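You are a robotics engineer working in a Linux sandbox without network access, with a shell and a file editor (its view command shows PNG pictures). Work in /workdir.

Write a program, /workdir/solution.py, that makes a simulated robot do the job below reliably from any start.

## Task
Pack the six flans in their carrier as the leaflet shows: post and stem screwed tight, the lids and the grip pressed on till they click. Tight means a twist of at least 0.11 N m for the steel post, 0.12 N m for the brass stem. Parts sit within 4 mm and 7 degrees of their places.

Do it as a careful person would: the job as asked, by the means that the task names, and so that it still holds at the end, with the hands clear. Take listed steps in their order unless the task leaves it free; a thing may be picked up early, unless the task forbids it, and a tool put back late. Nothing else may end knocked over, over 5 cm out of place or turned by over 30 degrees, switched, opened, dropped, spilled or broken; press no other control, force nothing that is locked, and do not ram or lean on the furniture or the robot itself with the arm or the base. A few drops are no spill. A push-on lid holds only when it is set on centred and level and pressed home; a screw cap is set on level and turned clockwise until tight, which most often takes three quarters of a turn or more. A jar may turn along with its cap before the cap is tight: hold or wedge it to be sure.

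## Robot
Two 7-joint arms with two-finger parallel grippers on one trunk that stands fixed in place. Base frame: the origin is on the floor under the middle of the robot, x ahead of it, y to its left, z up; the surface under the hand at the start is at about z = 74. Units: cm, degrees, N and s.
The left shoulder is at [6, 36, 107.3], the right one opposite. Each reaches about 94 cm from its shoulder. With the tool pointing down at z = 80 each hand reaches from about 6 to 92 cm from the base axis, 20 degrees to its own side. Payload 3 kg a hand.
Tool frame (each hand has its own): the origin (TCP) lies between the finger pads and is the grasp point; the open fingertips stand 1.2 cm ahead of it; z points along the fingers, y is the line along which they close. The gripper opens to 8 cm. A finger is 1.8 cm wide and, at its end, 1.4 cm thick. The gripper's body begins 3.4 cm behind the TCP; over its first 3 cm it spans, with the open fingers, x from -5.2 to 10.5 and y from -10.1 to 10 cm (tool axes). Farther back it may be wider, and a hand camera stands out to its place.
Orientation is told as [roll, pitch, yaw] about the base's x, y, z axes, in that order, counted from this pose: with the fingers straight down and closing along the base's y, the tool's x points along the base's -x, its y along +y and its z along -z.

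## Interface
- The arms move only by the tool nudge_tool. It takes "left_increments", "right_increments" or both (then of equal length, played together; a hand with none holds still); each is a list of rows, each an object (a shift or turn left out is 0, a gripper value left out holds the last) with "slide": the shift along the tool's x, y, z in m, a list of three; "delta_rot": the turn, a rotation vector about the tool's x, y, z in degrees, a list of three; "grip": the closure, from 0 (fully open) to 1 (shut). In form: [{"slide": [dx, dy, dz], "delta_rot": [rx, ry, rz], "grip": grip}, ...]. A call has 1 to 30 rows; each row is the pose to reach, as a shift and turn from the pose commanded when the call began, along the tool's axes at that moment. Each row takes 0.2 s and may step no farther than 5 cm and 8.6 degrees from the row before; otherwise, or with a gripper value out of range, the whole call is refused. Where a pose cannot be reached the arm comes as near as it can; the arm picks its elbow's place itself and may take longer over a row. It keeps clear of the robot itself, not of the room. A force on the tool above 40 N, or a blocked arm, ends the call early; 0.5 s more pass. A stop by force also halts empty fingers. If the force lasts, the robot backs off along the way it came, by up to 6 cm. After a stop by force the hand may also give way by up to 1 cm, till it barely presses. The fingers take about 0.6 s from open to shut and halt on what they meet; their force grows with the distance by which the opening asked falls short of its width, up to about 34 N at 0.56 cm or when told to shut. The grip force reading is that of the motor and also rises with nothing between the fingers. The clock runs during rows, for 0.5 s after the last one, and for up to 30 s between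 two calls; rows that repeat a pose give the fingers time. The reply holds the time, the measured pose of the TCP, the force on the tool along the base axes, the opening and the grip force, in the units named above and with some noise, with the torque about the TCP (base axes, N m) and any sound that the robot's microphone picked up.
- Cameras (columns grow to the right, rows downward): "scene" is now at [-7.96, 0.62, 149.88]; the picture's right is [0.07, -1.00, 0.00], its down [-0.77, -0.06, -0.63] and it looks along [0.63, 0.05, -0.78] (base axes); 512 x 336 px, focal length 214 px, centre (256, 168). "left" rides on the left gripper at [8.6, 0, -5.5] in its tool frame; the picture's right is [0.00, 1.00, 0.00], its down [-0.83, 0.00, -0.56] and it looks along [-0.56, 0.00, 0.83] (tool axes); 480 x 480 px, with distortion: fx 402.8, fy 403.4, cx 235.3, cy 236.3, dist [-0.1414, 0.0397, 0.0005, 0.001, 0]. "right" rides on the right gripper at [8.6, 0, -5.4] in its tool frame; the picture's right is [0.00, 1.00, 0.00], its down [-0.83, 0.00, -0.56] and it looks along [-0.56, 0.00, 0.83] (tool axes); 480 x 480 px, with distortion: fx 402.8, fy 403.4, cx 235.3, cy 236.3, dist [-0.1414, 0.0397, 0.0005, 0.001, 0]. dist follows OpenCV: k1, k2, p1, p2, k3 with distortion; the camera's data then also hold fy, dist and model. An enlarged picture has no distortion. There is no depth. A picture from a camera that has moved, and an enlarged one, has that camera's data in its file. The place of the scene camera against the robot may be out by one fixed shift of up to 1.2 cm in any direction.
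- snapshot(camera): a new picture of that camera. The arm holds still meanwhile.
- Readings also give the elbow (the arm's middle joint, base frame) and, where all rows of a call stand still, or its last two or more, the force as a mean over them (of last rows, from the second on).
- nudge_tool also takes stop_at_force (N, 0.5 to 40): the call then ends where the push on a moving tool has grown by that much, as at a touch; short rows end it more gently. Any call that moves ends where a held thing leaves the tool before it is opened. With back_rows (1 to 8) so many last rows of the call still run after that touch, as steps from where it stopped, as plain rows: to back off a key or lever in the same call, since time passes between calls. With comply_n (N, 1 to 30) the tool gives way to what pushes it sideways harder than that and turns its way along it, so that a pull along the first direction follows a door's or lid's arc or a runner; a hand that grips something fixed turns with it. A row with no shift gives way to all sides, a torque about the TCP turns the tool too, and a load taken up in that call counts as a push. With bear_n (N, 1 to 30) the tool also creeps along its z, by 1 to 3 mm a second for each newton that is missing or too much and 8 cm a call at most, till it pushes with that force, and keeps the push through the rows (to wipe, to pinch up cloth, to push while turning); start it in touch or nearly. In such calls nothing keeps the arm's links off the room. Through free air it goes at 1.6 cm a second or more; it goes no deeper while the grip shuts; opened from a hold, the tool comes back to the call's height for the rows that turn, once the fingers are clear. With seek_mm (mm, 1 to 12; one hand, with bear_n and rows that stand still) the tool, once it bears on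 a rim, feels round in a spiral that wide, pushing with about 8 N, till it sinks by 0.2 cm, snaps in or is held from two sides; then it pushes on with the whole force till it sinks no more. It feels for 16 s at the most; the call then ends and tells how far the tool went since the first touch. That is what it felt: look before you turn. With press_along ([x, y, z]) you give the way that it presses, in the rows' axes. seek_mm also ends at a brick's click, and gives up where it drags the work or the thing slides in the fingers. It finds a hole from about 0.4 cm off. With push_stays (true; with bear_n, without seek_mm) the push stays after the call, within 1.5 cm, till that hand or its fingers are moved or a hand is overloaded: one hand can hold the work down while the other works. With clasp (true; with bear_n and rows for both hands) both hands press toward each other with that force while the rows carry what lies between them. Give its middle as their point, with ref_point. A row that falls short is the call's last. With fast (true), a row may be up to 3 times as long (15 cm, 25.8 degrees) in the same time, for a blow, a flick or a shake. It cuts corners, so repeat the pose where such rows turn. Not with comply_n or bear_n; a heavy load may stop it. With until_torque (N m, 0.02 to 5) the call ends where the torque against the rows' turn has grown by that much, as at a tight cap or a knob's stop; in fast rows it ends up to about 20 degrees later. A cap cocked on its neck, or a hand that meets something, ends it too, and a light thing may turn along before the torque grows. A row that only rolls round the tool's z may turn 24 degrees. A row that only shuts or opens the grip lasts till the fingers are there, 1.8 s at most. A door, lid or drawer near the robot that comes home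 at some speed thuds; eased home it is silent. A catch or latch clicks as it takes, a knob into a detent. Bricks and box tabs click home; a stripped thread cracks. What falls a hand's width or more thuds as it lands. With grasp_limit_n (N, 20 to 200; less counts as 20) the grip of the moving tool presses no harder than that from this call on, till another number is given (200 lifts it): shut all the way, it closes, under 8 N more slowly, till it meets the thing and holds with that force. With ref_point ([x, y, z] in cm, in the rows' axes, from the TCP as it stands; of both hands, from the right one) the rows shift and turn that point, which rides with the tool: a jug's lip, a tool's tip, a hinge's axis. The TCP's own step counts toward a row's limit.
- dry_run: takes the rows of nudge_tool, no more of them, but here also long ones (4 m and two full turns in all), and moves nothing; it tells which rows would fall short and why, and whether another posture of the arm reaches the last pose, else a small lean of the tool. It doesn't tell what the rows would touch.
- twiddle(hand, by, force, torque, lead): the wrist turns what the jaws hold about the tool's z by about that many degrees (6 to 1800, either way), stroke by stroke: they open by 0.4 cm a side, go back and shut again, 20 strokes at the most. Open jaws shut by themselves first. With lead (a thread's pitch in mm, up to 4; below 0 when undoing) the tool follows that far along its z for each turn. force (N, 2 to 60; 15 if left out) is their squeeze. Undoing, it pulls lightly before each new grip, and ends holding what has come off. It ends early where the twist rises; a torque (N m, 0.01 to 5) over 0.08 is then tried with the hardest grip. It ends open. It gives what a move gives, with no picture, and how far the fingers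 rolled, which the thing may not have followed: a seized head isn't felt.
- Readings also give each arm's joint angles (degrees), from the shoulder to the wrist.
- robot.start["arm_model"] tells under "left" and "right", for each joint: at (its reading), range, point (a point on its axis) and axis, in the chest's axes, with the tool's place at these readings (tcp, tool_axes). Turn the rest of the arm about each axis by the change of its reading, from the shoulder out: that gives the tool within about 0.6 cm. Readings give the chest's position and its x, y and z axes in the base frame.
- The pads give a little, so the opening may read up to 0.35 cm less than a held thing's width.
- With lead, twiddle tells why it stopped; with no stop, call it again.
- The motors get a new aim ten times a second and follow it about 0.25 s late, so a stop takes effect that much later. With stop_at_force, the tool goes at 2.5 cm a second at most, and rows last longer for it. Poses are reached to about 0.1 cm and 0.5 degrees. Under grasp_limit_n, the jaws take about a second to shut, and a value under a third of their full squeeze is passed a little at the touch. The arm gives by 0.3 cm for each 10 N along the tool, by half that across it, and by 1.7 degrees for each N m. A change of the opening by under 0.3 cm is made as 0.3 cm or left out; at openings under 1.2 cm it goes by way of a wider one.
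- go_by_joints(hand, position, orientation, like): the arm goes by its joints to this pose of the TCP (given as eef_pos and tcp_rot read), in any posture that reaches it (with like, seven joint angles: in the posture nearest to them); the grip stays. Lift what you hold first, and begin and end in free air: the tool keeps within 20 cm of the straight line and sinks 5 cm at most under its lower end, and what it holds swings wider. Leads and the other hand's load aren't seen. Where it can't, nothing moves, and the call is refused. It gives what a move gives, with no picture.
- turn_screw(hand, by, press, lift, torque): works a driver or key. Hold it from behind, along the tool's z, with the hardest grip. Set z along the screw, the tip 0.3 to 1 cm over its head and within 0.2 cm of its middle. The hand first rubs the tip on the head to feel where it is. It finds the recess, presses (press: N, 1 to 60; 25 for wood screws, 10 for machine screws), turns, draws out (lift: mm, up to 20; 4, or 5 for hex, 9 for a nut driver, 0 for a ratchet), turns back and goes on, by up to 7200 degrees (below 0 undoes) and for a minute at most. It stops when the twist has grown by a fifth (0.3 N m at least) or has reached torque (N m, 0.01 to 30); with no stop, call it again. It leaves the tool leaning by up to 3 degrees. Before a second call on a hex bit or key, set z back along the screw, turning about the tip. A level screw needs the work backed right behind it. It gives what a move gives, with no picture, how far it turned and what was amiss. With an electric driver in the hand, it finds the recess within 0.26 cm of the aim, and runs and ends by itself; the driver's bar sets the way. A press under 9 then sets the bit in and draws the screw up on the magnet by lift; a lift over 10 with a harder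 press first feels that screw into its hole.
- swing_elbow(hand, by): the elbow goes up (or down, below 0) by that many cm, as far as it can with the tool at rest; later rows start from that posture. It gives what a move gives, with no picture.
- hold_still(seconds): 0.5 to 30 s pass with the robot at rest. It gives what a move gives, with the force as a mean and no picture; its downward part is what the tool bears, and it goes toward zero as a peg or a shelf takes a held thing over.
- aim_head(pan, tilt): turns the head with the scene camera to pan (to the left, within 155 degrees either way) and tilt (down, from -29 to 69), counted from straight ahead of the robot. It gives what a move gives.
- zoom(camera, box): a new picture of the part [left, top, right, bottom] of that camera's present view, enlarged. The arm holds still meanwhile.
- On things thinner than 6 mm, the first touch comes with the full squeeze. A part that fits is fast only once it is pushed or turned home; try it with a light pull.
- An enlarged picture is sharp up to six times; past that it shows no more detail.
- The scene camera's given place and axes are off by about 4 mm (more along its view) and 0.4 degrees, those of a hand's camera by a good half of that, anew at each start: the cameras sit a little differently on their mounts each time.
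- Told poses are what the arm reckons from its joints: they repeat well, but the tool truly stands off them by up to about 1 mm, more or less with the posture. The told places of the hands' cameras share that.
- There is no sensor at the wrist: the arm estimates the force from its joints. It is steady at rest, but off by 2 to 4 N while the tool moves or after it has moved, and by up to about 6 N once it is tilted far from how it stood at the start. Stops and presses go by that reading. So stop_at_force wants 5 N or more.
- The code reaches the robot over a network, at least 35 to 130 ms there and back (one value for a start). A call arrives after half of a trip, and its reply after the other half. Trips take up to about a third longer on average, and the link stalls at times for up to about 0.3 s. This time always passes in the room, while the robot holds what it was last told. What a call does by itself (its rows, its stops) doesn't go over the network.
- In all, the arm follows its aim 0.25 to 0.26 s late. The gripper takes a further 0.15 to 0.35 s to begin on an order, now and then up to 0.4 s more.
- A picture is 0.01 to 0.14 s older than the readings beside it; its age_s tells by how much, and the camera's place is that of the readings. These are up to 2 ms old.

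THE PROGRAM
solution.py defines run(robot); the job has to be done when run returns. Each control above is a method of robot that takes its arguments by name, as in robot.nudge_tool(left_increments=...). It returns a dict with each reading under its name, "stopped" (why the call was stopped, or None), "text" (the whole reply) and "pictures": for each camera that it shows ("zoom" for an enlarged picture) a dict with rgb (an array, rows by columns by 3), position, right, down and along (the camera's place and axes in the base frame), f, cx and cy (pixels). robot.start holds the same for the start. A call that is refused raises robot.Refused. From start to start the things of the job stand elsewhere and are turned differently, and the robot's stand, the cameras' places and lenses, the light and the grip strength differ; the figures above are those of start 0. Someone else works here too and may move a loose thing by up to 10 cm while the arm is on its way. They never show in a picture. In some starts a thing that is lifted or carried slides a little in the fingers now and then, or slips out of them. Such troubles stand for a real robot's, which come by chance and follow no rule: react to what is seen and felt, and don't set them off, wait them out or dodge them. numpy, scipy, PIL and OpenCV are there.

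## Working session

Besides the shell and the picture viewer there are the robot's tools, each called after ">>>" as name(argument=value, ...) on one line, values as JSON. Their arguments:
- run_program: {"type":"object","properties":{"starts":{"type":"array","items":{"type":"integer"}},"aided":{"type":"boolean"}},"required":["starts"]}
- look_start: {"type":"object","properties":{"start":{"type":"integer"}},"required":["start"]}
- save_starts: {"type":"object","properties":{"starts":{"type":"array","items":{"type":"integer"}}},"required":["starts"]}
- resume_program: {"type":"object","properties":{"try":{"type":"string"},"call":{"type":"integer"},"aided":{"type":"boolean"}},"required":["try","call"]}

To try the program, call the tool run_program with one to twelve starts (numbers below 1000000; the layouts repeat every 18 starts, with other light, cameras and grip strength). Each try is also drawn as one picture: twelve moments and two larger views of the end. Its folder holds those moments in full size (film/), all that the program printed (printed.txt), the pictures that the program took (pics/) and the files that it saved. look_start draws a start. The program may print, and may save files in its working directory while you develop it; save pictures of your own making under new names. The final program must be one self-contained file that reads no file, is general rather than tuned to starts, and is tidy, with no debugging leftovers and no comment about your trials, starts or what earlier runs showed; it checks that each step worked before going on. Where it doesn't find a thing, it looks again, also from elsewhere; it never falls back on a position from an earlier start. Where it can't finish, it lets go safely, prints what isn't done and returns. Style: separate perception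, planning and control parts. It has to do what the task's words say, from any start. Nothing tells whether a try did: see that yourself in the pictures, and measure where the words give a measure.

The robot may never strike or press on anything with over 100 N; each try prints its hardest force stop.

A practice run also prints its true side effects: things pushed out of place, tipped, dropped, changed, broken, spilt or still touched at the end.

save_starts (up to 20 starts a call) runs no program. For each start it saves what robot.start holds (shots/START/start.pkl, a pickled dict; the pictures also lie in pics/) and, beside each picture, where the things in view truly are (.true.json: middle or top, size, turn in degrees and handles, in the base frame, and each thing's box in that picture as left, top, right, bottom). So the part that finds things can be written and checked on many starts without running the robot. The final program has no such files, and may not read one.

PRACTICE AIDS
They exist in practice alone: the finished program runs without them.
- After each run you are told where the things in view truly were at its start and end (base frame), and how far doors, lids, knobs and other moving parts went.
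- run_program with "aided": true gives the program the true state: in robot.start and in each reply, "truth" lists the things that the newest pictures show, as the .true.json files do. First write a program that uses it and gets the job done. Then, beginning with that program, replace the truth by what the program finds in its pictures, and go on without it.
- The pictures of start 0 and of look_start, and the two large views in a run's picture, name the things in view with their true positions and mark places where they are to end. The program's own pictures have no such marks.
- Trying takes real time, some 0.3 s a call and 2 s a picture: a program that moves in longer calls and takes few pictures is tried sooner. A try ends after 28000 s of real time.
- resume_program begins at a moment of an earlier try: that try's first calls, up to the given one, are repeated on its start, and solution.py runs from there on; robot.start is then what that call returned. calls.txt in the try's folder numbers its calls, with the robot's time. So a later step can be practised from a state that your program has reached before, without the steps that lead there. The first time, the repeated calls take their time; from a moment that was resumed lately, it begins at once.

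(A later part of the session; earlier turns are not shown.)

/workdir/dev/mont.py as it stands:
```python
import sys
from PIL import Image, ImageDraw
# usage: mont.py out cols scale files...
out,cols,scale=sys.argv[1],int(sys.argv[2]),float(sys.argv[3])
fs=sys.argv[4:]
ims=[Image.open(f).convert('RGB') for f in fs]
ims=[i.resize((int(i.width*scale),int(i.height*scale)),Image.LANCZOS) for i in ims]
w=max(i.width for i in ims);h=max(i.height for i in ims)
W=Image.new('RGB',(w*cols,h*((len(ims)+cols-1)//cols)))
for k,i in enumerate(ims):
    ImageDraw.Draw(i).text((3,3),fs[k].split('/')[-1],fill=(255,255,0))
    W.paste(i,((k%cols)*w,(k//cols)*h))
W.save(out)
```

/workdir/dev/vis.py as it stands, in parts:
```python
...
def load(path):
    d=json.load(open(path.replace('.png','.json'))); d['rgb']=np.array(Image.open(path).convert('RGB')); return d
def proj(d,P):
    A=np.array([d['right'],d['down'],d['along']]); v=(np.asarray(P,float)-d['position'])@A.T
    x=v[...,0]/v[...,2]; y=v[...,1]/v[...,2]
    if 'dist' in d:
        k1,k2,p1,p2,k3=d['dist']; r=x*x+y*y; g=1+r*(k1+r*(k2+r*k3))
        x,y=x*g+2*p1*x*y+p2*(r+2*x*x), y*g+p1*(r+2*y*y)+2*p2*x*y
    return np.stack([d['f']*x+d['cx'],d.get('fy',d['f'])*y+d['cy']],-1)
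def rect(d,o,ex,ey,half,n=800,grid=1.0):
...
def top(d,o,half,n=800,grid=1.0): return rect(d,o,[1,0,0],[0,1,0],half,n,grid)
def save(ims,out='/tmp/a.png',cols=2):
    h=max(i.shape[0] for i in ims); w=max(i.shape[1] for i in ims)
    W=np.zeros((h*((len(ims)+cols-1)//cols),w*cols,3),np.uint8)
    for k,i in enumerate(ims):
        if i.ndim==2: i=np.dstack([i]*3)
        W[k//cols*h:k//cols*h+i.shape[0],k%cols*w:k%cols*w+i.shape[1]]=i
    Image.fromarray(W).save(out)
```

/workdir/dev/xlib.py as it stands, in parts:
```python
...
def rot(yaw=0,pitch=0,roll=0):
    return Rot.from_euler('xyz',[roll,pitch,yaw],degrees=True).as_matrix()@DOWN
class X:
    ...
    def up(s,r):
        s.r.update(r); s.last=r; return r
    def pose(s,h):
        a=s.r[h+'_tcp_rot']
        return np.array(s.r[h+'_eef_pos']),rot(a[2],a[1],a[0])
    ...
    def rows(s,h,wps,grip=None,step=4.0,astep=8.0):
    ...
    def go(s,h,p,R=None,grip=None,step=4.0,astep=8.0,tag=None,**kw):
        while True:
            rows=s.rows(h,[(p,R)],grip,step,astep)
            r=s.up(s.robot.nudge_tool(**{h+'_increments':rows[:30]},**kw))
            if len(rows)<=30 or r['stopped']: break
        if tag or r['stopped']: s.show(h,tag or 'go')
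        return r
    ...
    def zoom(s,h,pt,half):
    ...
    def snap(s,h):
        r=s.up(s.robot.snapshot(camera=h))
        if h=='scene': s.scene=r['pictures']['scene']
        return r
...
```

```bash
cd /workdir; D=$(ls -d runs/* | tail -1); cut -c1-250 $D/printed.txt; python3 dev/mont.py /tmp/a.png 6 0.66 $(ls $D/pics/*.png | grep -v 000_)
```

```text
tw t 273.1 right [52.56, 4.25, 82.8] [0.1, 0.3, 97.3] F [-0.6, -0.9, 1.3] T [0.19, -0.01, 0.1] w 2.62 0.0 | ['fingers rolled: 389.0', 'strokes: 5', 'stopped: the twist at the wrist rose to the torque asked for']
    flan carrier base [52.5, 4.3, 75.4] yaw 172.0 tilt 0 [74.0, 76.8]
    steel post [52.5, 4.3, 80.8] yaw -82.0 tilt 0 [75.6, 85.9]
above t 284.9 left [68.95, 29.82, 79.05] [-0.1, -0.3, 11.2] F [0.5, 1.1, 1.2] T [-0.08, -0.03, -0.08] w 4.37 0.1 | []
at t 286.4 left [68.89, 29.98, 76.74] [0.0, 0.2, 10.7] F [0.4, -0.7, 0.3] T [0.33, 0.1, -0.04] w 4.37 0.2 | []
grip t 287.8 left [68.89, 30.0, 76.75] [0.2, 0.2, 10.7] F [-0.3, -0.2, -0.9] T [0.04, 0.06, -0.21] w 2.36 34.3 | []
lift t 290.5 left [68.87, 29.94, 90.97] [0.2, 0.1, 11.2] F [-0.1, 1.0, -3.0] T [-0.08, 0.17, -0.32] w 2.36 34.0 | []
    upper flan tier [68.9, 29.8, 89.4] yaw -78.0 tilt 0 [88.2, 90.6]
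over t 295.8 left [52.6, 4.39, 89.17] [0.1, 0.0, 21.4] F [-0.7, -0.9, -1.6] T [0.12, 0.0, -0.01] w 2.36 34.1 | []
    upper flan tier [52.5, 4.3, 87.6] yaw -68.0 tilt 0 [86.4, 88.8]
    steel post [52.5, 4.3, 80.8] yaw -82.0 tilt 0 [75.6, 85.9]
down t 299.8 left [52.52, 4.26, 85.18] [0.1, -0.1, 21.5] F [0.4, 0.4, 0.0] T [0.07, -0.04, -0.01] w 2.36 33.5 | ["stopped in row 16 (left hand): the force on the tool changed by as much as was asked; the commanded pose now lies on the row's line, as 
    upper flan tier [52.5, 4.2, 83.6] yaw -68.0 tilt 0 [82.4, 84.8]
    steel post [52.5, 4.3, 80.8] yaw -82.0 tilt 0 [75.6, 85.9]
grip t 300.9 left [52.53, 4.26, 85.19] [0.1, -0.1, 21.5] F [-0.1, 0.1, 1.7] T [0.07, -0.04, -0.03] w 3.95 0.2 | []
up t 302.7 left [52.49, 4.37, 96.04] [0.1, -0.1, 21.5] F [-0.4, -0.2, 0.7] T [-0.04, 0.0, -0.39] w 3.95 0.1 | []
    upper flan tier [52.5, 4.2, 83.6] yaw -68.0 tilt 0 [82.4, 84.8]
    steel post [52.5, 4.3, 80.8] yaw -82.0 tilt 0 [75.6, 85.9]
grip t 312.8 right [43.9, -39.09, 77.54] [0.2, 0.1, 0.3] F [0.0, 0.8, 1.0] T [-0.16, 0.04, 0.03] w 5.51 20.4 | []
lift t 314.9 right [43.82, -39.04, 93.97] [0.2, 0.0, -0.1] F [-0.7, 0.1, -1.4] T [0.0, -0.14, -0.01] w 5.51 20.3 | []
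down t 322.1 right [51.72, -1.35, 86.22] [0.0, -0.2, 80.8] F [-0.6, 0.7, 1.0] T [-0.14, -0.08, 0.0] w 5.51 20.2 | ["stopped in row 10 (right hand): the force on the tool changed by as much as was asked; the commanded pose now lies on the row's line, 
    flan carrier base [52.5, 4.3, 75.4] yaw 172.0 tilt 0 [74.0, 76.8]
    upper flan tier [52.5, 4.3, 83.7] yaw -68.0 tilt 4 [81.6, 85.8]
grip t 332.9 right [63.62, -38.51, 77.59] [0.3, 0.0, -0.1] F [-0.5, -0.1, 1.6] T [0.09, -0.1, 0.14] w 5.51 20.3 | []
lift t 334.9 right [63.72, -38.39, 93.97] [-0.2, -0.1, -0.1] F [-0.9, 0.6, -1.1] T [-0.05, -0.13, 0.06] w 5.51 20.0 | []
down t 342.1 right [57.76, 6.4, 86.32] [-0.1, 0.3, 21.1] F [-1.0, 0.9, 2.9] T [-0.03, -0.08, 0.03] w 5.51 20.1 | ["stopped in row 10 (right hand): the force on the tool changed by as much as was asked; the commanded pose now lies on the row's line, a
    flan carrier base [52.5, 4.3, 75.4] yaw 172.0 tilt 0 [74.0, 76.8]
    upper flan tier [52.5, 4.3, 83.7] yaw -68.0 tilt 4 [81.7, 85.6]
grip t 352.5 right [75.31, -31.58, 77.58] [-0.3, -0.2, -0.4] F [0.5, 0.6, 2.1] T [-0.04, 0.03, 0.13] w 5.55 18.7 | []
lift t 354.5 right [75.35, -31.71, 93.95] [0.2, 0.2, 0.1] F [-0.7, -0.2, -1.1] T [0.01, -0.15, -0.07] w 5.55 18.5 | []
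down t 361.7 right [48.06, 7.86, 86.38] [-0.2, -0.2, -39.2] F [-0.2, 1.0, 1.9] T [-0.09, -0.03, 0.1] w 5.55 19.0 | ["stopped in row 9 (right hand): the force on the tool changed by as much as was asked; the commanded pose now lies on the row's line, 
    flan carrier base [52.5, 4.3, 75.4] yaw 172.0 tilt 0 [74.0, 76.8]
    upper flan tier [52.4, 4.3, 83.6] yaw -68.0 tilt 0 [82.4, 84.8]
    filled flan mould [51.7, -1.5, 77.5] yaw -90.0 tilt 0 [75.2, 79.8]
    filled flan mould [51.7, -1.4, 85.1] yaw 45.0 tilt 0 [82.8, 87.4]
    filled flan mould [57.8, 6.3, 85.1] yaw 54.0 tilt 0 [82.8, 87.4]
    filled flan mould [48.1, 7.7, 77.5] yaw -160.0 tilt 0 [75.2, 79.8]
    filled flan mould [48.0, 7.9, 85.1] yaw 89.0 tilt 0 [82.8, 87.4]
    filled flan mould [57.9, 6.3, 77.5] yaw -32.0 tilt 0 [75.2, 79.8]
grip t 373.7 left [40.65, 40.13, 76.17] [-0.1, 0.0, -0.1] F [1.0, -1.6, 1.7] T [0.22, 0.21, 0.07] w 1.48 33.9 | []
over t 381.8 left [51.7, -1.42, 90.13] [0.0, -0.3, -0.1] F [0.3, 1.5, -1.0] T [-0.12, 0.17, -0.08] w 1.48 33.9 | []
down t 384.1 left [51.7, -1.37, 89.04] [0.0, 0.2, -0.1] F [1.1, -0.5, 3.0] T [0.06, 0.23, -0.09] w 1.48 33.8 | ["stopped in row 9 (left hand): the force on the tool changed by as much as was asked; the commanded pose now lies on the row's line, as fa
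still t 386.1 left [51.72, -1.52, 88.75] [0.1, 0.0, -0.1] F [0.0, -2.9, 11.4] T [0.25, 0.1, -0.04] w 1.48 33.9 | []
    flan carrier base [52.5, 4.3, 75.4] yaw 172.0 tilt 0 [74.0, 76.8]
    upper flan tier [52.5, 4.3, 83.7] yaw -69.0 tilt 4 [81.6, 85.7]
still t 388.0 left [51.78, -1.5, 88.71] [0.5, -0.1, 0.0] F [-2.7, -0.9, 17.0] T [0.65, 0.06, 0.0] w 1.48 34.1 | ['heard: snap']
    flan carrier base [52.5, 4.3, 75.4] yaw 172.0 tilt 0 [74.0, 76.8]
    upper flan tier [52.5, 4.3, 83.7] yaw -68.0 tilt 4 [81.6, 85.7]
grip t 390.2 left [51.78, -1.58, 88.83] [0.6, -0.3, -0.1] F [1.3, -1.4, 1.7] T [0.11, 0.24, -0.08] w 3.95 0.1 | []
up t 392.4 left [51.58, -1.06, 94.96] [-0.6, 0.6, -0.2] F [1.3, -0.9, -0.3] T [0.14, 0.25, -0.17] w 3.99 0.0 | []
    flan carrier base [52.5, 4.3, 75.4] yaw 172.0 tilt 0 [74.0, 76.8]
    upper flan tier [52.5, 4.3, 83.6] yaw -68.0 tilt 0 [82.4, 84.8]
grip t 400.1 left [66.19, 49.99, 76.14] [0.1, -0.1, 0.0] F [1.2, -0.6, 2.0] T [0.17, 0.07, -0.02] w 1.48 33.9 | []
over t 407.4 left [57.76, 6.37, 90.04] [0.1, 0.3, 0.1] F [0.2, 0.5, -1.3] T [0.06, 0.19, -0.01] w 1.48 33.6 | []
down t 409.7 left [57.88, 6.38, 89.06] [0.1, 0.3, 0.1] F [0.5, 0.2, -1.0] T [0.05, 0.1, -0.06] w 1.48 34.1 | ["stopped in row 8 (left hand): the force on the tool changed by as much as was asked; the commanded pose now lies on the row's line, as far 
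still t 411.7 left [57.98, 6.39, 88.7] [-0.4, 1.0, -0.4] F [0.3, 0.5, 10.9] T [-0.04, 0.18, -0.02] w 1.48 34.1 | ['heard: snap']
    flan carrier base [52.5, 4.3, 75.4] yaw 172.0 tilt 0 [74.0, 76.8]
    upper flan tier [52.5, 4.3, 83.7] yaw -68.0 tilt 4 [81.7, 85.6]
grip t 413.7 left [57.97, 6.38, 88.78] [-0.4, 1.1, -0.4] F [-0.8, 1.1, -0.3] T [-0.04, -0.05, -0.1] w 3.95 0.0 | []
up t 415.2 left [57.57, 6.42, 95.29] [0.1, -0.1, -0.1] F [1.3, 0.7, -1.3] T [0.02, 0.08, -0.26] w 3.99 0.1 | []
    flan carrier base [52.5, 4.3, 75.4] yaw 172.0 tilt 0 [74.0, 76.8]
    upper flan tier [52.4, 4.3, 83.6] yaw -68.0 tilt 0 [82.4, 84.8]
grip t 423.8 right [37.73, -12.74, 76.14] [-0.1, -0.1, 0.0] F [0.4, -0.2, 0.7] T [0.09, -0.04, 0.06] w 1.48 34.1 | []
over t 429.8 right [48.05, 7.83, 90.0] [0.0, -0.2, 0.2] F [-1.1, 0.4, 2.1] T [0.04, -0.1, 0.18] w 1.48 33.7 | []
down t 431.9 right [48.07, 7.89, 89.08] [0.0, -0.1, 0.2] F [-0.8, 0.7, 3.3] T [-0.07, -0.05, 0.13] w 1.48 33.7 | ["stopped in row 7 (right hand): the force on the tool changed by as much as was asked; the commanded pose now lies on the row's line, as
still t 433.9 right [48.06, 8.04, 88.8] [-0.1, -0.6, -0.3] F [-0.4, 0.7, 10.5] T [-0.14, -0.09, 0.18] w 1.48 34.1 | []
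    flan carrier base [52.5, 4.3, 75.4] yaw 172.0 tilt 0 [74.0, 76.8]
    upper flan tier [52.5, 4.3, 83.7] yaw -69.0 tilt 3 [81.8, 85.5]
still t 436.1 right [48.05, 8.05, 88.67] [-0.9, -1.1, -0.4] F [-1.3, 0.4, 17.0] T [-0.31, -0.17, 0.09] w 1.48 33.7 | ['heard: snap']
    flan carrier base [52.5, 4.3, 75.4] yaw 172.0 tilt 0 [74.0, 76.8]
    upper flan tier [52.5, 4.3, 83.7] yaw -69.0 tilt 4 [81.7, 85.6]
grip t 438.3 right [48.0, 8.12, 88.81] [-1.0, -1.2, -0.3] F [-0.4, -0.2, 4.5] T [0.16, 0.03, 0.06] w 3.99 0.1 | []
up t 439.8 right [48.13, 7.54, 95.01] [0.0, 0.5, 0.1] F [-0.4, 0.1, 0.2] T [0.11, -0.07, 0.09] w 3.99 0.1 | []
    flan carrier base [52.5, 4.3, 75.4] yaw 172.0 tilt 0 [74.0, 76.8]
    upper flan tier [52.5, 4.2, 83.6] yaw -68.0 tilt 0 [82.4, 84.8]
    white flan lid [51.7, -1.5, 80.4] yaw -89.0 tilt 0 [79.2, 81.5]
    white flan lid [51.7, -1.3, 88.0] yaw -12.0 tilt 0 [86.8, 89.1]
    white flan lid [48.1, 7.7, 80.4] yaw -102.0 tilt 0 [79.2, 81.5]
    white flan lid [57.9, 6.3, 80.4] yaw 137.0 tilt 0 [79.2, 81.5]
    white flan lid [57.9, 6.2, 88.0] yaw -44.0 tilt 0 [86.8, 89.1]
    white flan lid [48.1, 7.7, 88.0] yaw -88.0 tilt 0 [86.8, 89.1]
above t 445.1 right [74.44, -12.27, 86.96] [-0.2, 0.0, 38.1] F [-1.4, 0.8, 2.1] T [-0.08, -0.18, 0.12] w 3.61 0.0 | []
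at t 446.9 right [74.53, -12.25, 79.95] [-0.1, 0.0, 38.1] F [-0.7, 0.6, 2.8] T [-0.01, -0.12, 0.11] w 3.61 0.0 | []
grip t 448.2 right [74.52, -12.28, 79.94] [-0.2, 0.0, 37.6] F [-0.8, -0.1, 2.1] T [0.09, -0.1, 0.08] w 1.63 33.7 | []
lift t 451.2 right [74.5, -12.35, 97.03] [0.1, 0.3, 38.1] F [-0.6, 1.0, -1.7] T [-0.19, -0.01, -0.02] w 1.63 34.1 | []
    brass stem [74.4, -12.3, 95.2] yaw -82.0 tilt 0 [91.6, 98.9]
over t 455.7 right [52.48, 4.28, 91.89] [0.0, 0.3, 37.9] F [-1.2, -0.1, 0.9] T [-0.13, -0.2, 0.05] w 1.63 34.2 | []
    flan carrier base [52.5, 4.3, 75.4] yaw 172.0 tilt 0 [74.0, 76.8]
    steel post [52.5, 4.3, 80.8] yaw -82.0 tilt 0 [75.6, 85.9]
    brass stem [52.4, 4.3, 90.1] yaw -82.0 tilt 0 [86.5, 93.8]
down t 458.0 right [52.55, 4.27, 90.76] [0.0, 0.4, 37.8] F [-0.3, -0.3, -0.6] T [0.06, -0.26, 0.1] w 1.63 34.1 | ["stopped in row 8 (right hand): the force on the tool changed by as much as was asked; the commanded pose now lies on the row's line, as
    flan carrier base [52.5, 4.3, 75.4] yaw 172.0 tilt 0 [74.0, 76.8]
    steel post [52.5, 4.3, 80.8] yaw -82.0 tilt 0 [75.6, 85.9]
    brass stem [52.5, 4.3, 89.0] yaw -82.0 tilt 0 [85.3, 92.6]
tw t 520.1 right [52.51, 4.29, 90.58] [0.0, -0.1, -62.7] F [-0.9, 1.5, 1.6] T [-0.14, -0.09, 0.08] w 2.66 0.0 | ['fingers rolled: 1000.0', 'strokes: 7']
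    flan carrier base [52.5, 4.3, 75.4] yaw 172.0 tilt 0 [74.0, 76.8]
    upper flan tier [52.5, 4.2, 83.6] yaw -68.0 tilt 0 [82.4, 84.8]
    steel post [52.5, 4.3, 80.8] yaw -82.0 tilt 0 [75.6, 85.9]
    brass stem [52.5, 4.3, 88.6] yaw -3.0 tilt 0 [85.0, 92.3]
tw t 564.5 right [52.54, 4.28, 90.5] [-0.1, 0.3, 80.5] F [-1.2, -0.7, 1.6] T [0.06, -0.15, 0.03] w 2.74 0.1 | ['fingers rolled: 440.0', 'strokes: 5', 'stopped: the twist at the wrist rose to the torque asked for']
    flan carrier base [52.5, 4.3, 75.4] yaw 172.0 tilt 0 [74.0, 76.8]
    upper flan tier [52.5, 4.2, 83.6] yaw -69.0 tilt 0 [82.4, 84.8]
    steel post [52.5, 4.3, 80.8] yaw -82.0 tilt 0 [75.6, 85.9]
    brass stem [52.5, 4.3, 88.5] yaw -99.0 tilt 0 [84.8, 92.1]
```

View /tmp/a.png

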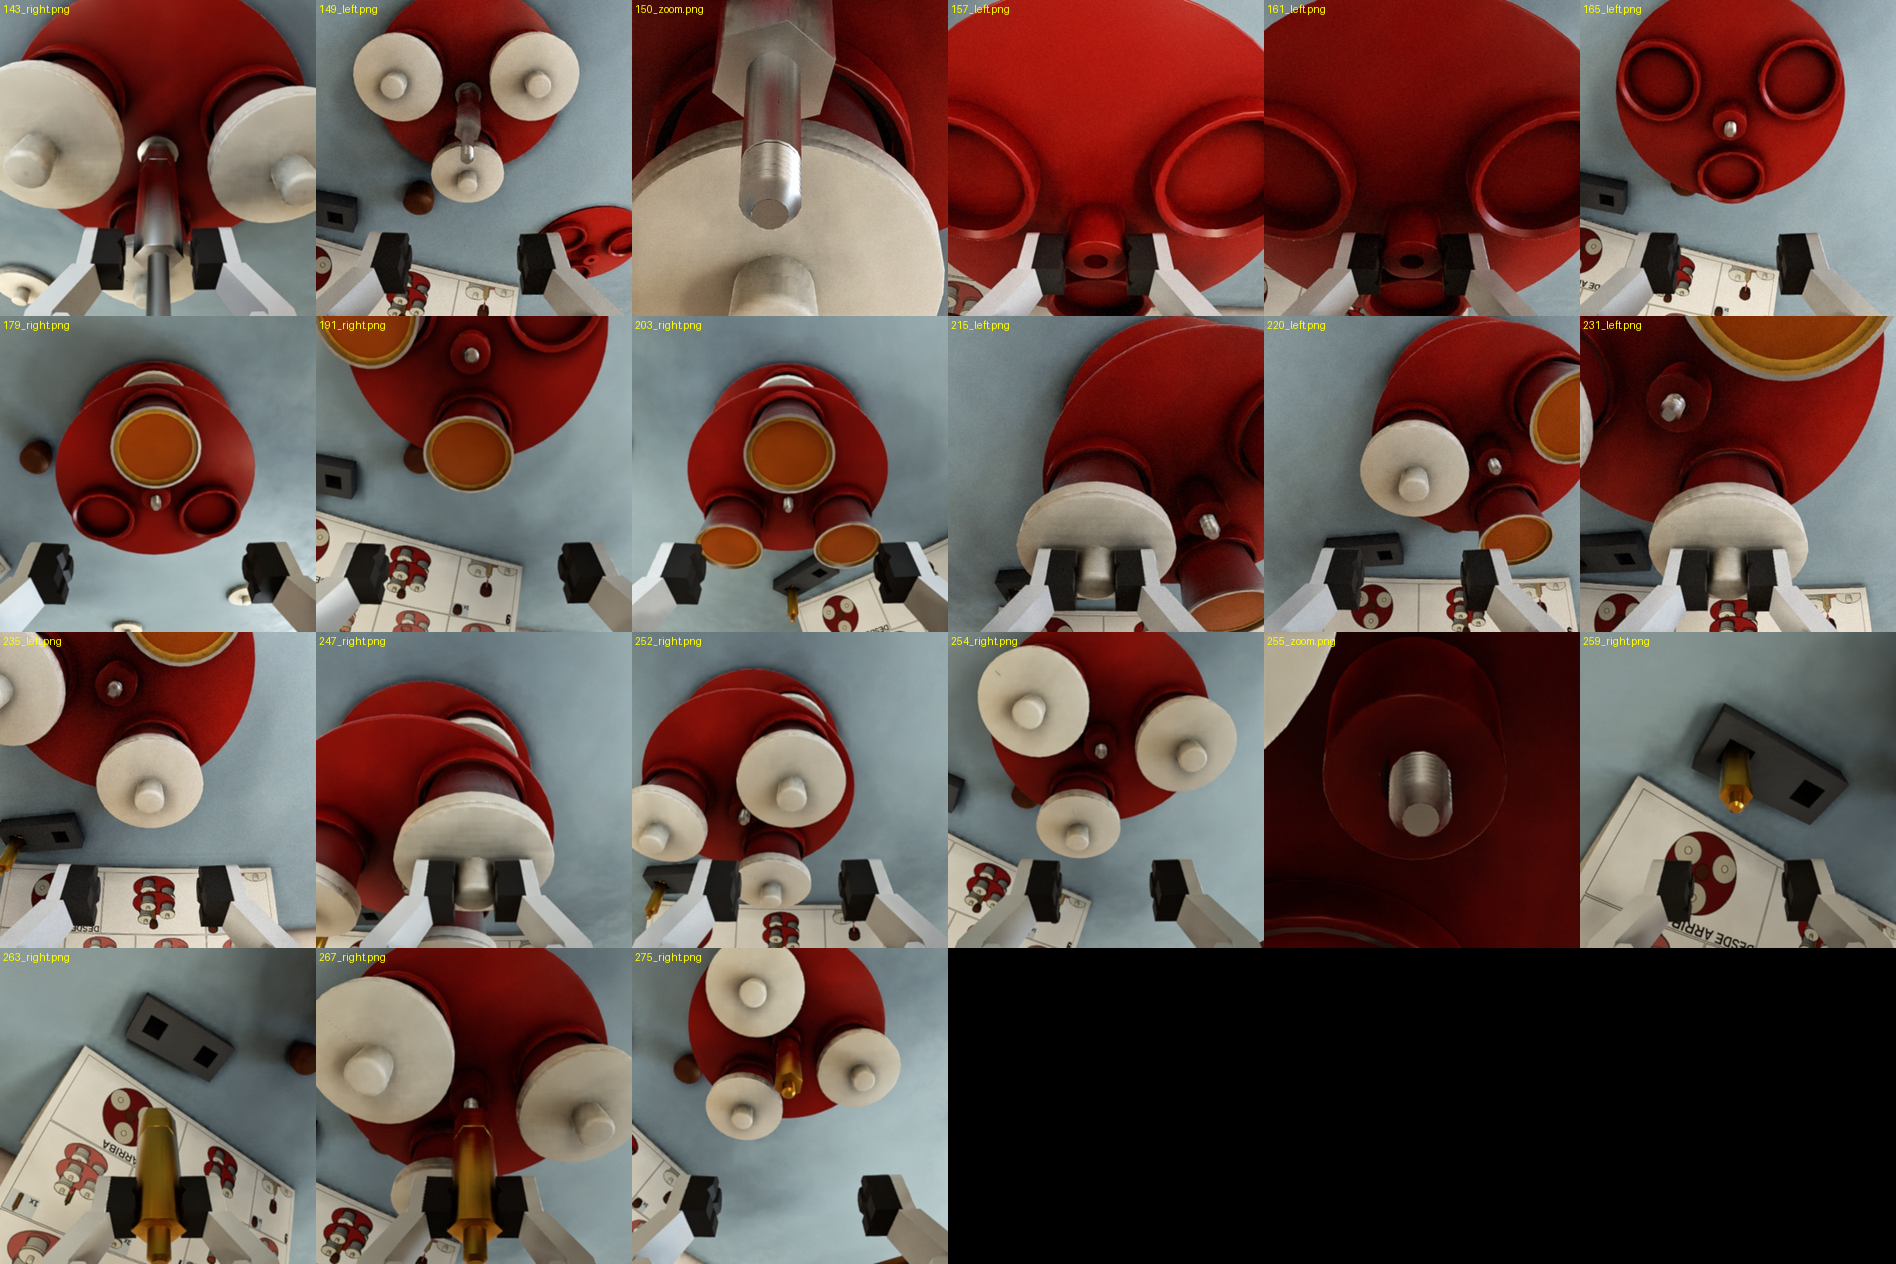

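```bash
cd /workdir; ls runs/005_start0/pics/*.png | tr '\n' ' '; F=($(ls runs/005_start0/pics/*.png | grep -v 000_)); n=${#F[@]}; python3 dev/mont.py /tmp/a.png 4 1 ${F[@]:0:4} ${F[@]:8:2} ${F[@]:n-5:5} runs/009_start0/pics/263_right.png
```

```text
runs/005_start0/pics/000_left.png runs/005_start0/pics/000_right.png runs/005_start0/pics/000_scene.png runs/005_start0/pics/004_right.png runs/005_start0/pics/005_zoom.png runs/005_start0/pics/015_right.png runs/005_start0/pics/020_right.png runs/005_start0/pics/032_right.png runs/005_start0/pics/037_right.png runs/005_start0/pics/049_right.png runs/005_start0/pics/054_right.png runs/005_start0/pics/059_left.png runs/005_start0/pics/069_left.png runs/005_start0/pics/085_left.png runs/005_start0/pics/097_left.png runs/005_start0/pics/103_left.png runs/005_start0/pics/115_left.png runs/005_start0/pics/122_left.png runs/005_start0/pics/124_zoom.png runs/005_start0/pics/127_right.png runs/005_start0/pics/133_right.png runs/005_start0/pics/137_right.png runs/005_start0/pics/141_right.png 
```

View /tmp/a.png

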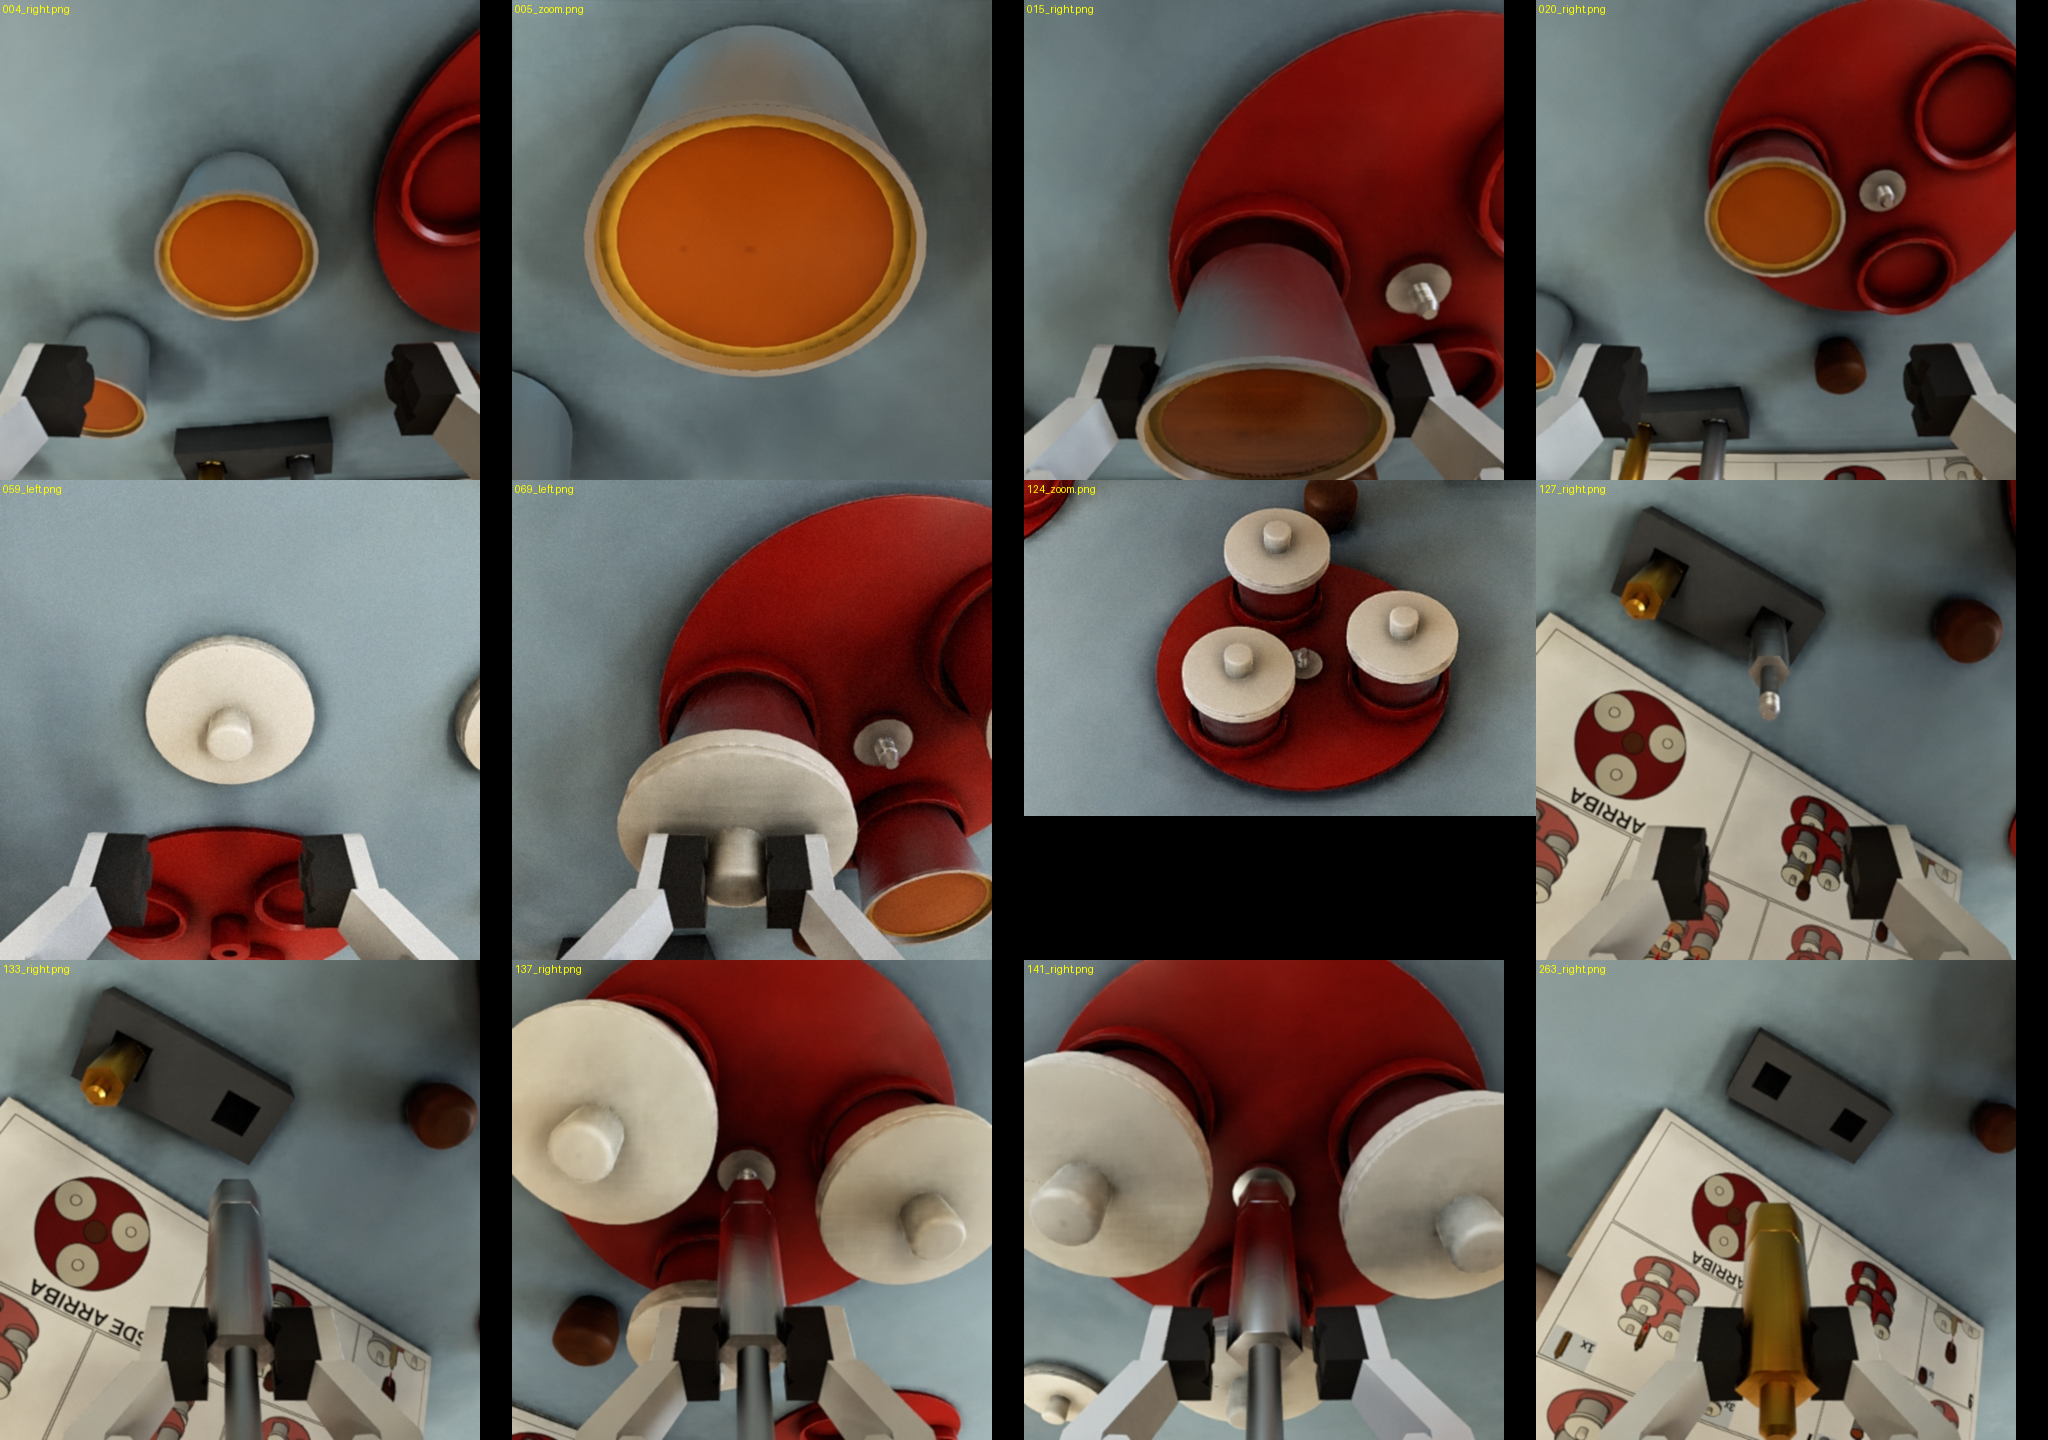

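```bash
cd /workdir/dev; python3 - <<'E'
from vis import *
def crop(p): return cv2.resize(load(p)['rgb'][320:480,150:330],None,fx=3.5,fy=3.5,interpolation=cv2.INTER_CUBIC)
ims=[crop('../runs/005_start0/pics/133_right.png'),crop('../runs/005_start0/pics/141_right.png'),crop('../runs/009_start0/pics/263_right.png')]
ims=[(255*(i/255)**0.6).astype(np.uint8) for i in ims]
ims+=[top(load('../runs/004_start0/pics/011_zoom.png'),[73.6,-5.9,81.3],2,630,.5),top(load('../runs/009_start0/pics/263_right.png'),[74.1,-9.1,76],8,630,1),top(load('../runs/005_start0/pics/005_zoom.png'),[53.5,-10.5,78.6],3.5,630,.5)]
save(ims,cols=3)
E
```

```text
(no output)
```

View /tmp/a.png

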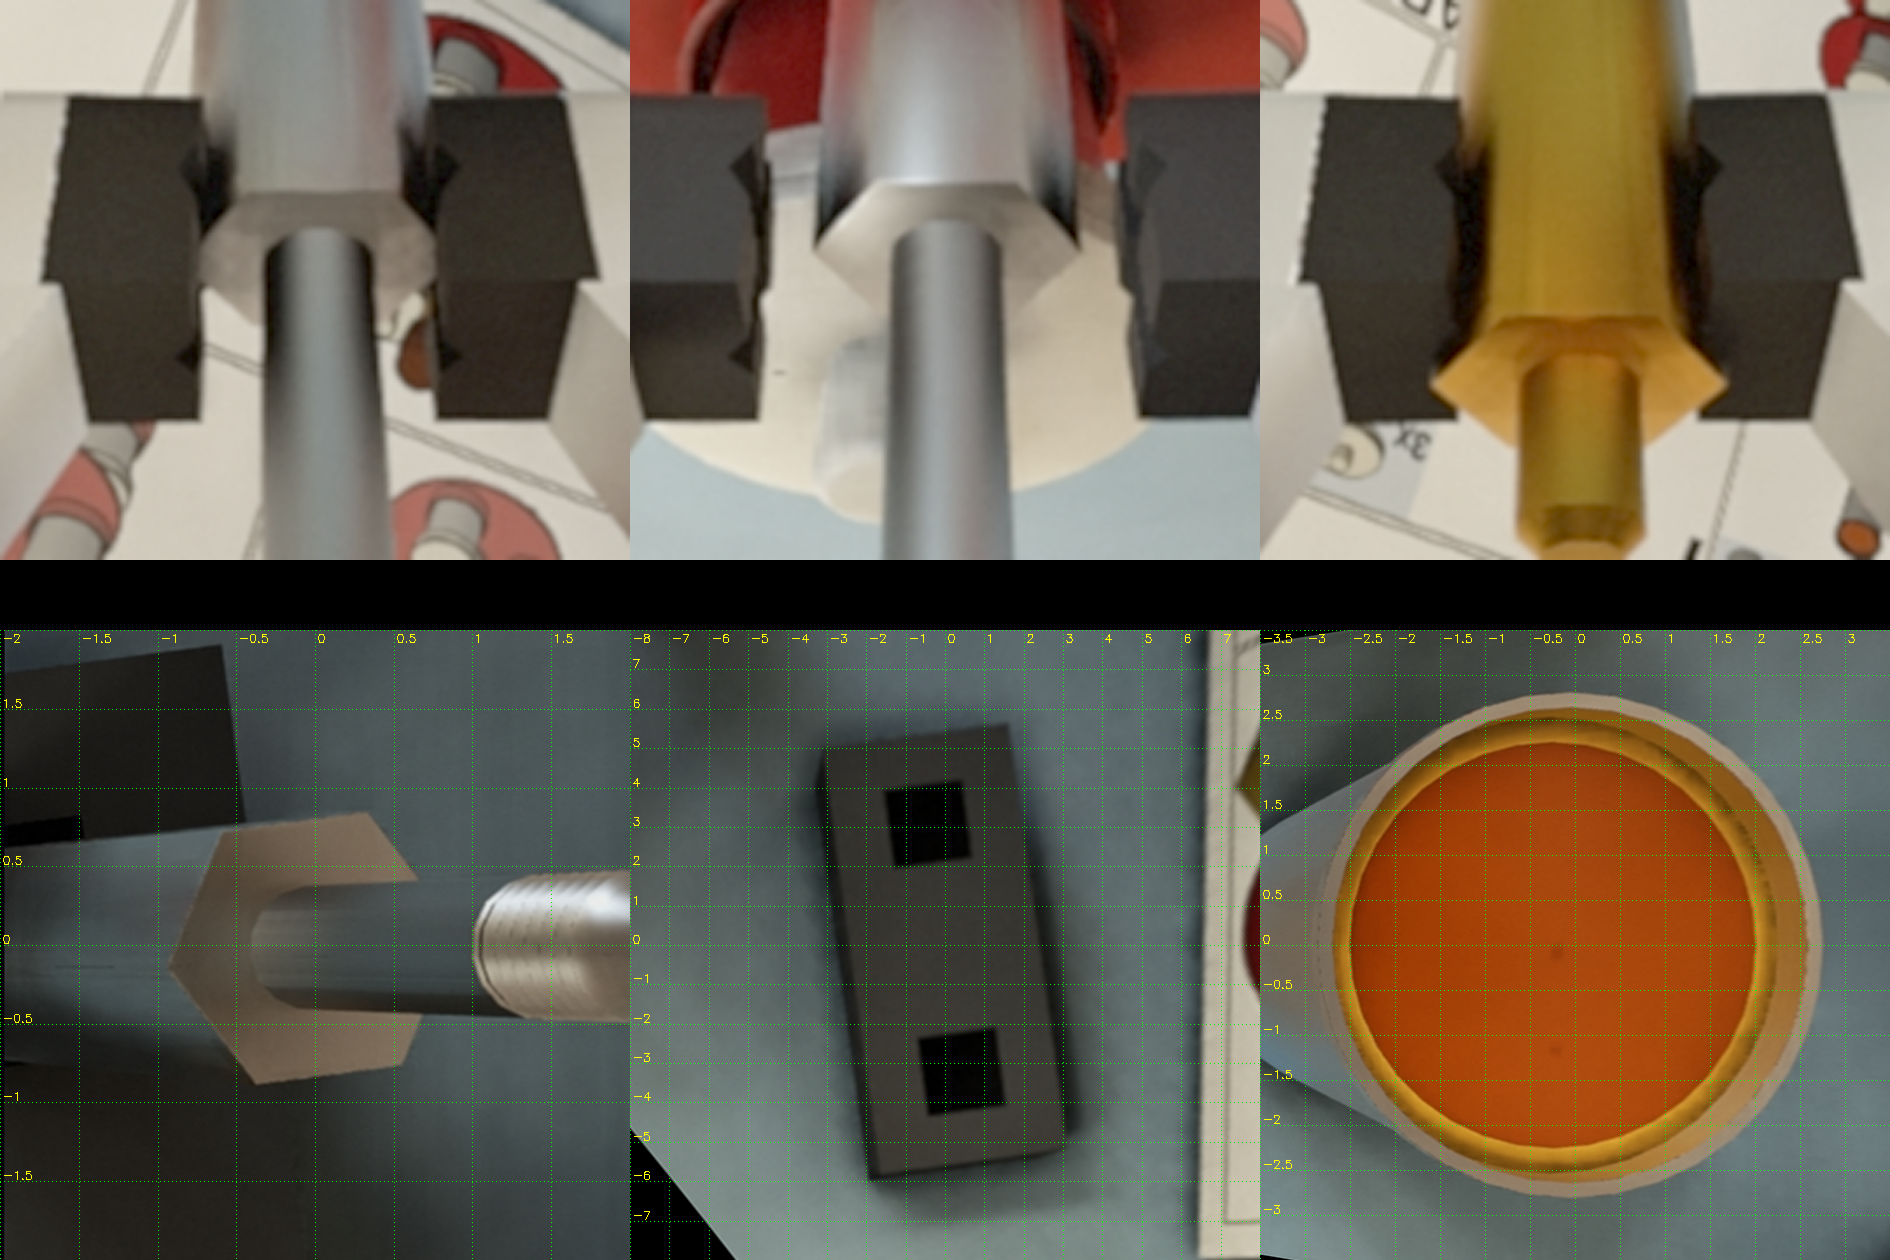

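```bash
cd /workdir/dev; grep -h -o '{"name": "leaflet[^}]*}' ../shots/*/pics/*.true.json | head -3;  grep -h -o '{"name": "post holder[^}]*}' ../shots/*/pics/*.true.json | head -2; python3 - <<'E'
from vis import *
from scipy.optimize import least_squares
d=load('../runs/003_start0/pics/003_zoom.png')
obs=np.array([(220,63),(1356,120),(1249,940),(217,873)])/3
def corners(p):
    x,y,yaw,w,h,lean=p
    n=np.array([np.cos(yaw),np.sin(yaw),0]); l=np.array([-n[1],n[0],0]); up=n*np.sin(lean)+[0,0,np.cos(lean)]
    o=np.array([x,y,74.2])
    return np.array([o+l*w/2+up*h,o-l*w/2+up*h,o-l*w/2,o+l*w/2])
r=least_squares(lambda p:(proj(d,corners(p))-obs).ravel(),[80,4,0,40,30,.5]); print(r.x,np.degrees(r.x[[2,5]]),r.fun,corners(r.x))
c=corners(r.x); save([rect(d,c.mean(0),(c[1]-c[0])/r.x[3],(c[0]-c[3])/r.x[4],22,1100,2)],cols=1)
E
cd ..; cat > dev/e6.py <<'E'
def P(xy,z): return np.array([xy[0],xy[1],z])
def run(robot):
    import json
    x=X(robot); T=robot.start['truth']; log=[]
    def get(n): return [t for t in T if n in t['name']]
    def both(l,r):
        a=x.rows('left',[l]); b=x.rows('right',[r]); n=max(len(a),len(b))
        x.up(robot.nudge_tool(left_increments=a+[a[-1]]*(n-len(a)),right_increments=b+[b[-1]]*(n-len(b))))
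    def keep(tag,h,r,t=None):
        log.append(dict(tag=tag,hand=h,pic=list(r['pictures'].values())[0],thing=t,pose=x.pose(h) if h!='scene' else None,truth=r['truth']))
    PL,PR=([45,52,103],rot()),([45,-52,103],rot())
    both(PL,PR)
    keep('scene','scene',x.snap('scene'))
    B=get('base')[0]; b=np.array(B['centre'])
    keep('sceneL','scene',x.zoom('scene',[58,27,75],25)); keep('sceneR','scene',x.zoom('scene',[58,-27,75],25))
    keep('leaflet','scene',x.zoom('scene',[84,b[1]-2,80],22))
    for h,s in (('right',-1),('left',1)):
        az=np.degrees(np.arctan2(b[1]-36*s,b[0]-6))
        x.go(h,P(b,93),rot(az+s*80))
        for d,z in ((80,88),(-20,88),(-120,88),(-20,82)):
            if z==82: x.go(h,P(b,88),rot(az+s*d))
            x.go(h,P(b,z),rot(az+s*d)); keep('base',h,x.snap(h),B)
        x.go(h,P(b,92),rot())
        if h=='right':
            t=get('steel')[0]; c=np.array(t['centre']); q=c+[-3,0,0]; R=rot(t['yaw']+120)
            x.go(h,P(q,90),R); keep('post',h,x.snap(h),t); keep('postz',h,x.zoom(h,P(c,81),3),t)
            t=get('brass')[0]; c=np.array(t['centre']); q=c+[-2,0,0]
            x.go(h,P(q,88),R); keep('stem',h,x.snap(h),t); keep('stemz',h,x.zoom(h,P(c,80),3),t)
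            t=get('wooden')[0]; c=np.array(t['centre'])
            if c[1]<12:
                q=np.array([min(c[0],72),c[1]]); x.go(h,P(q,88),rot()); keep('grip',h,x.snap(h),t)
            names='mould'
        else:
            t=get('tier')[0]; c=np.array(t['centre'])
            x.go(h,P(c,88),rot()); keep('tier',h,x.snap(h),t)
            names='lid'
        for t in sorted([t for t in get(names) if t['centre'][1]*s>5 and t['centre'][0]<66],key=lambda t:-t['centre'][0])[:2]:
            x.go(h,P(t['centre'],88),rot()); x.go(h,P(t['centre'],85 if h=='right' else 83),rot()); keep(names,h,x.snap(h),t)
        both(PL,PR)
    pickle.dump(log,open('log.pkl','wb'))
E
cat dev/xlib.py dev/e6.py > solution.py
```

```text
[ 8.29936357e+01  2.44703005e+00 -2.88998233e-02  4.23265473e+01
  3.02062068e+01  5.33164716e-01] [-1.6558379 30.548088 ] [-0.00208277  0.41154199  0.04484962 -0.39764759 -0.04762715  0.28825479
  0.00049423 -0.29893955] [[ 98.95140185  23.15783949 100.21367239]
 [ 97.72834238 -19.15103345 100.21367239]
 [ 82.38210593 -18.70740642  74.2       ]
 [ 83.6051654   23.60146652  74.2       ]]
```

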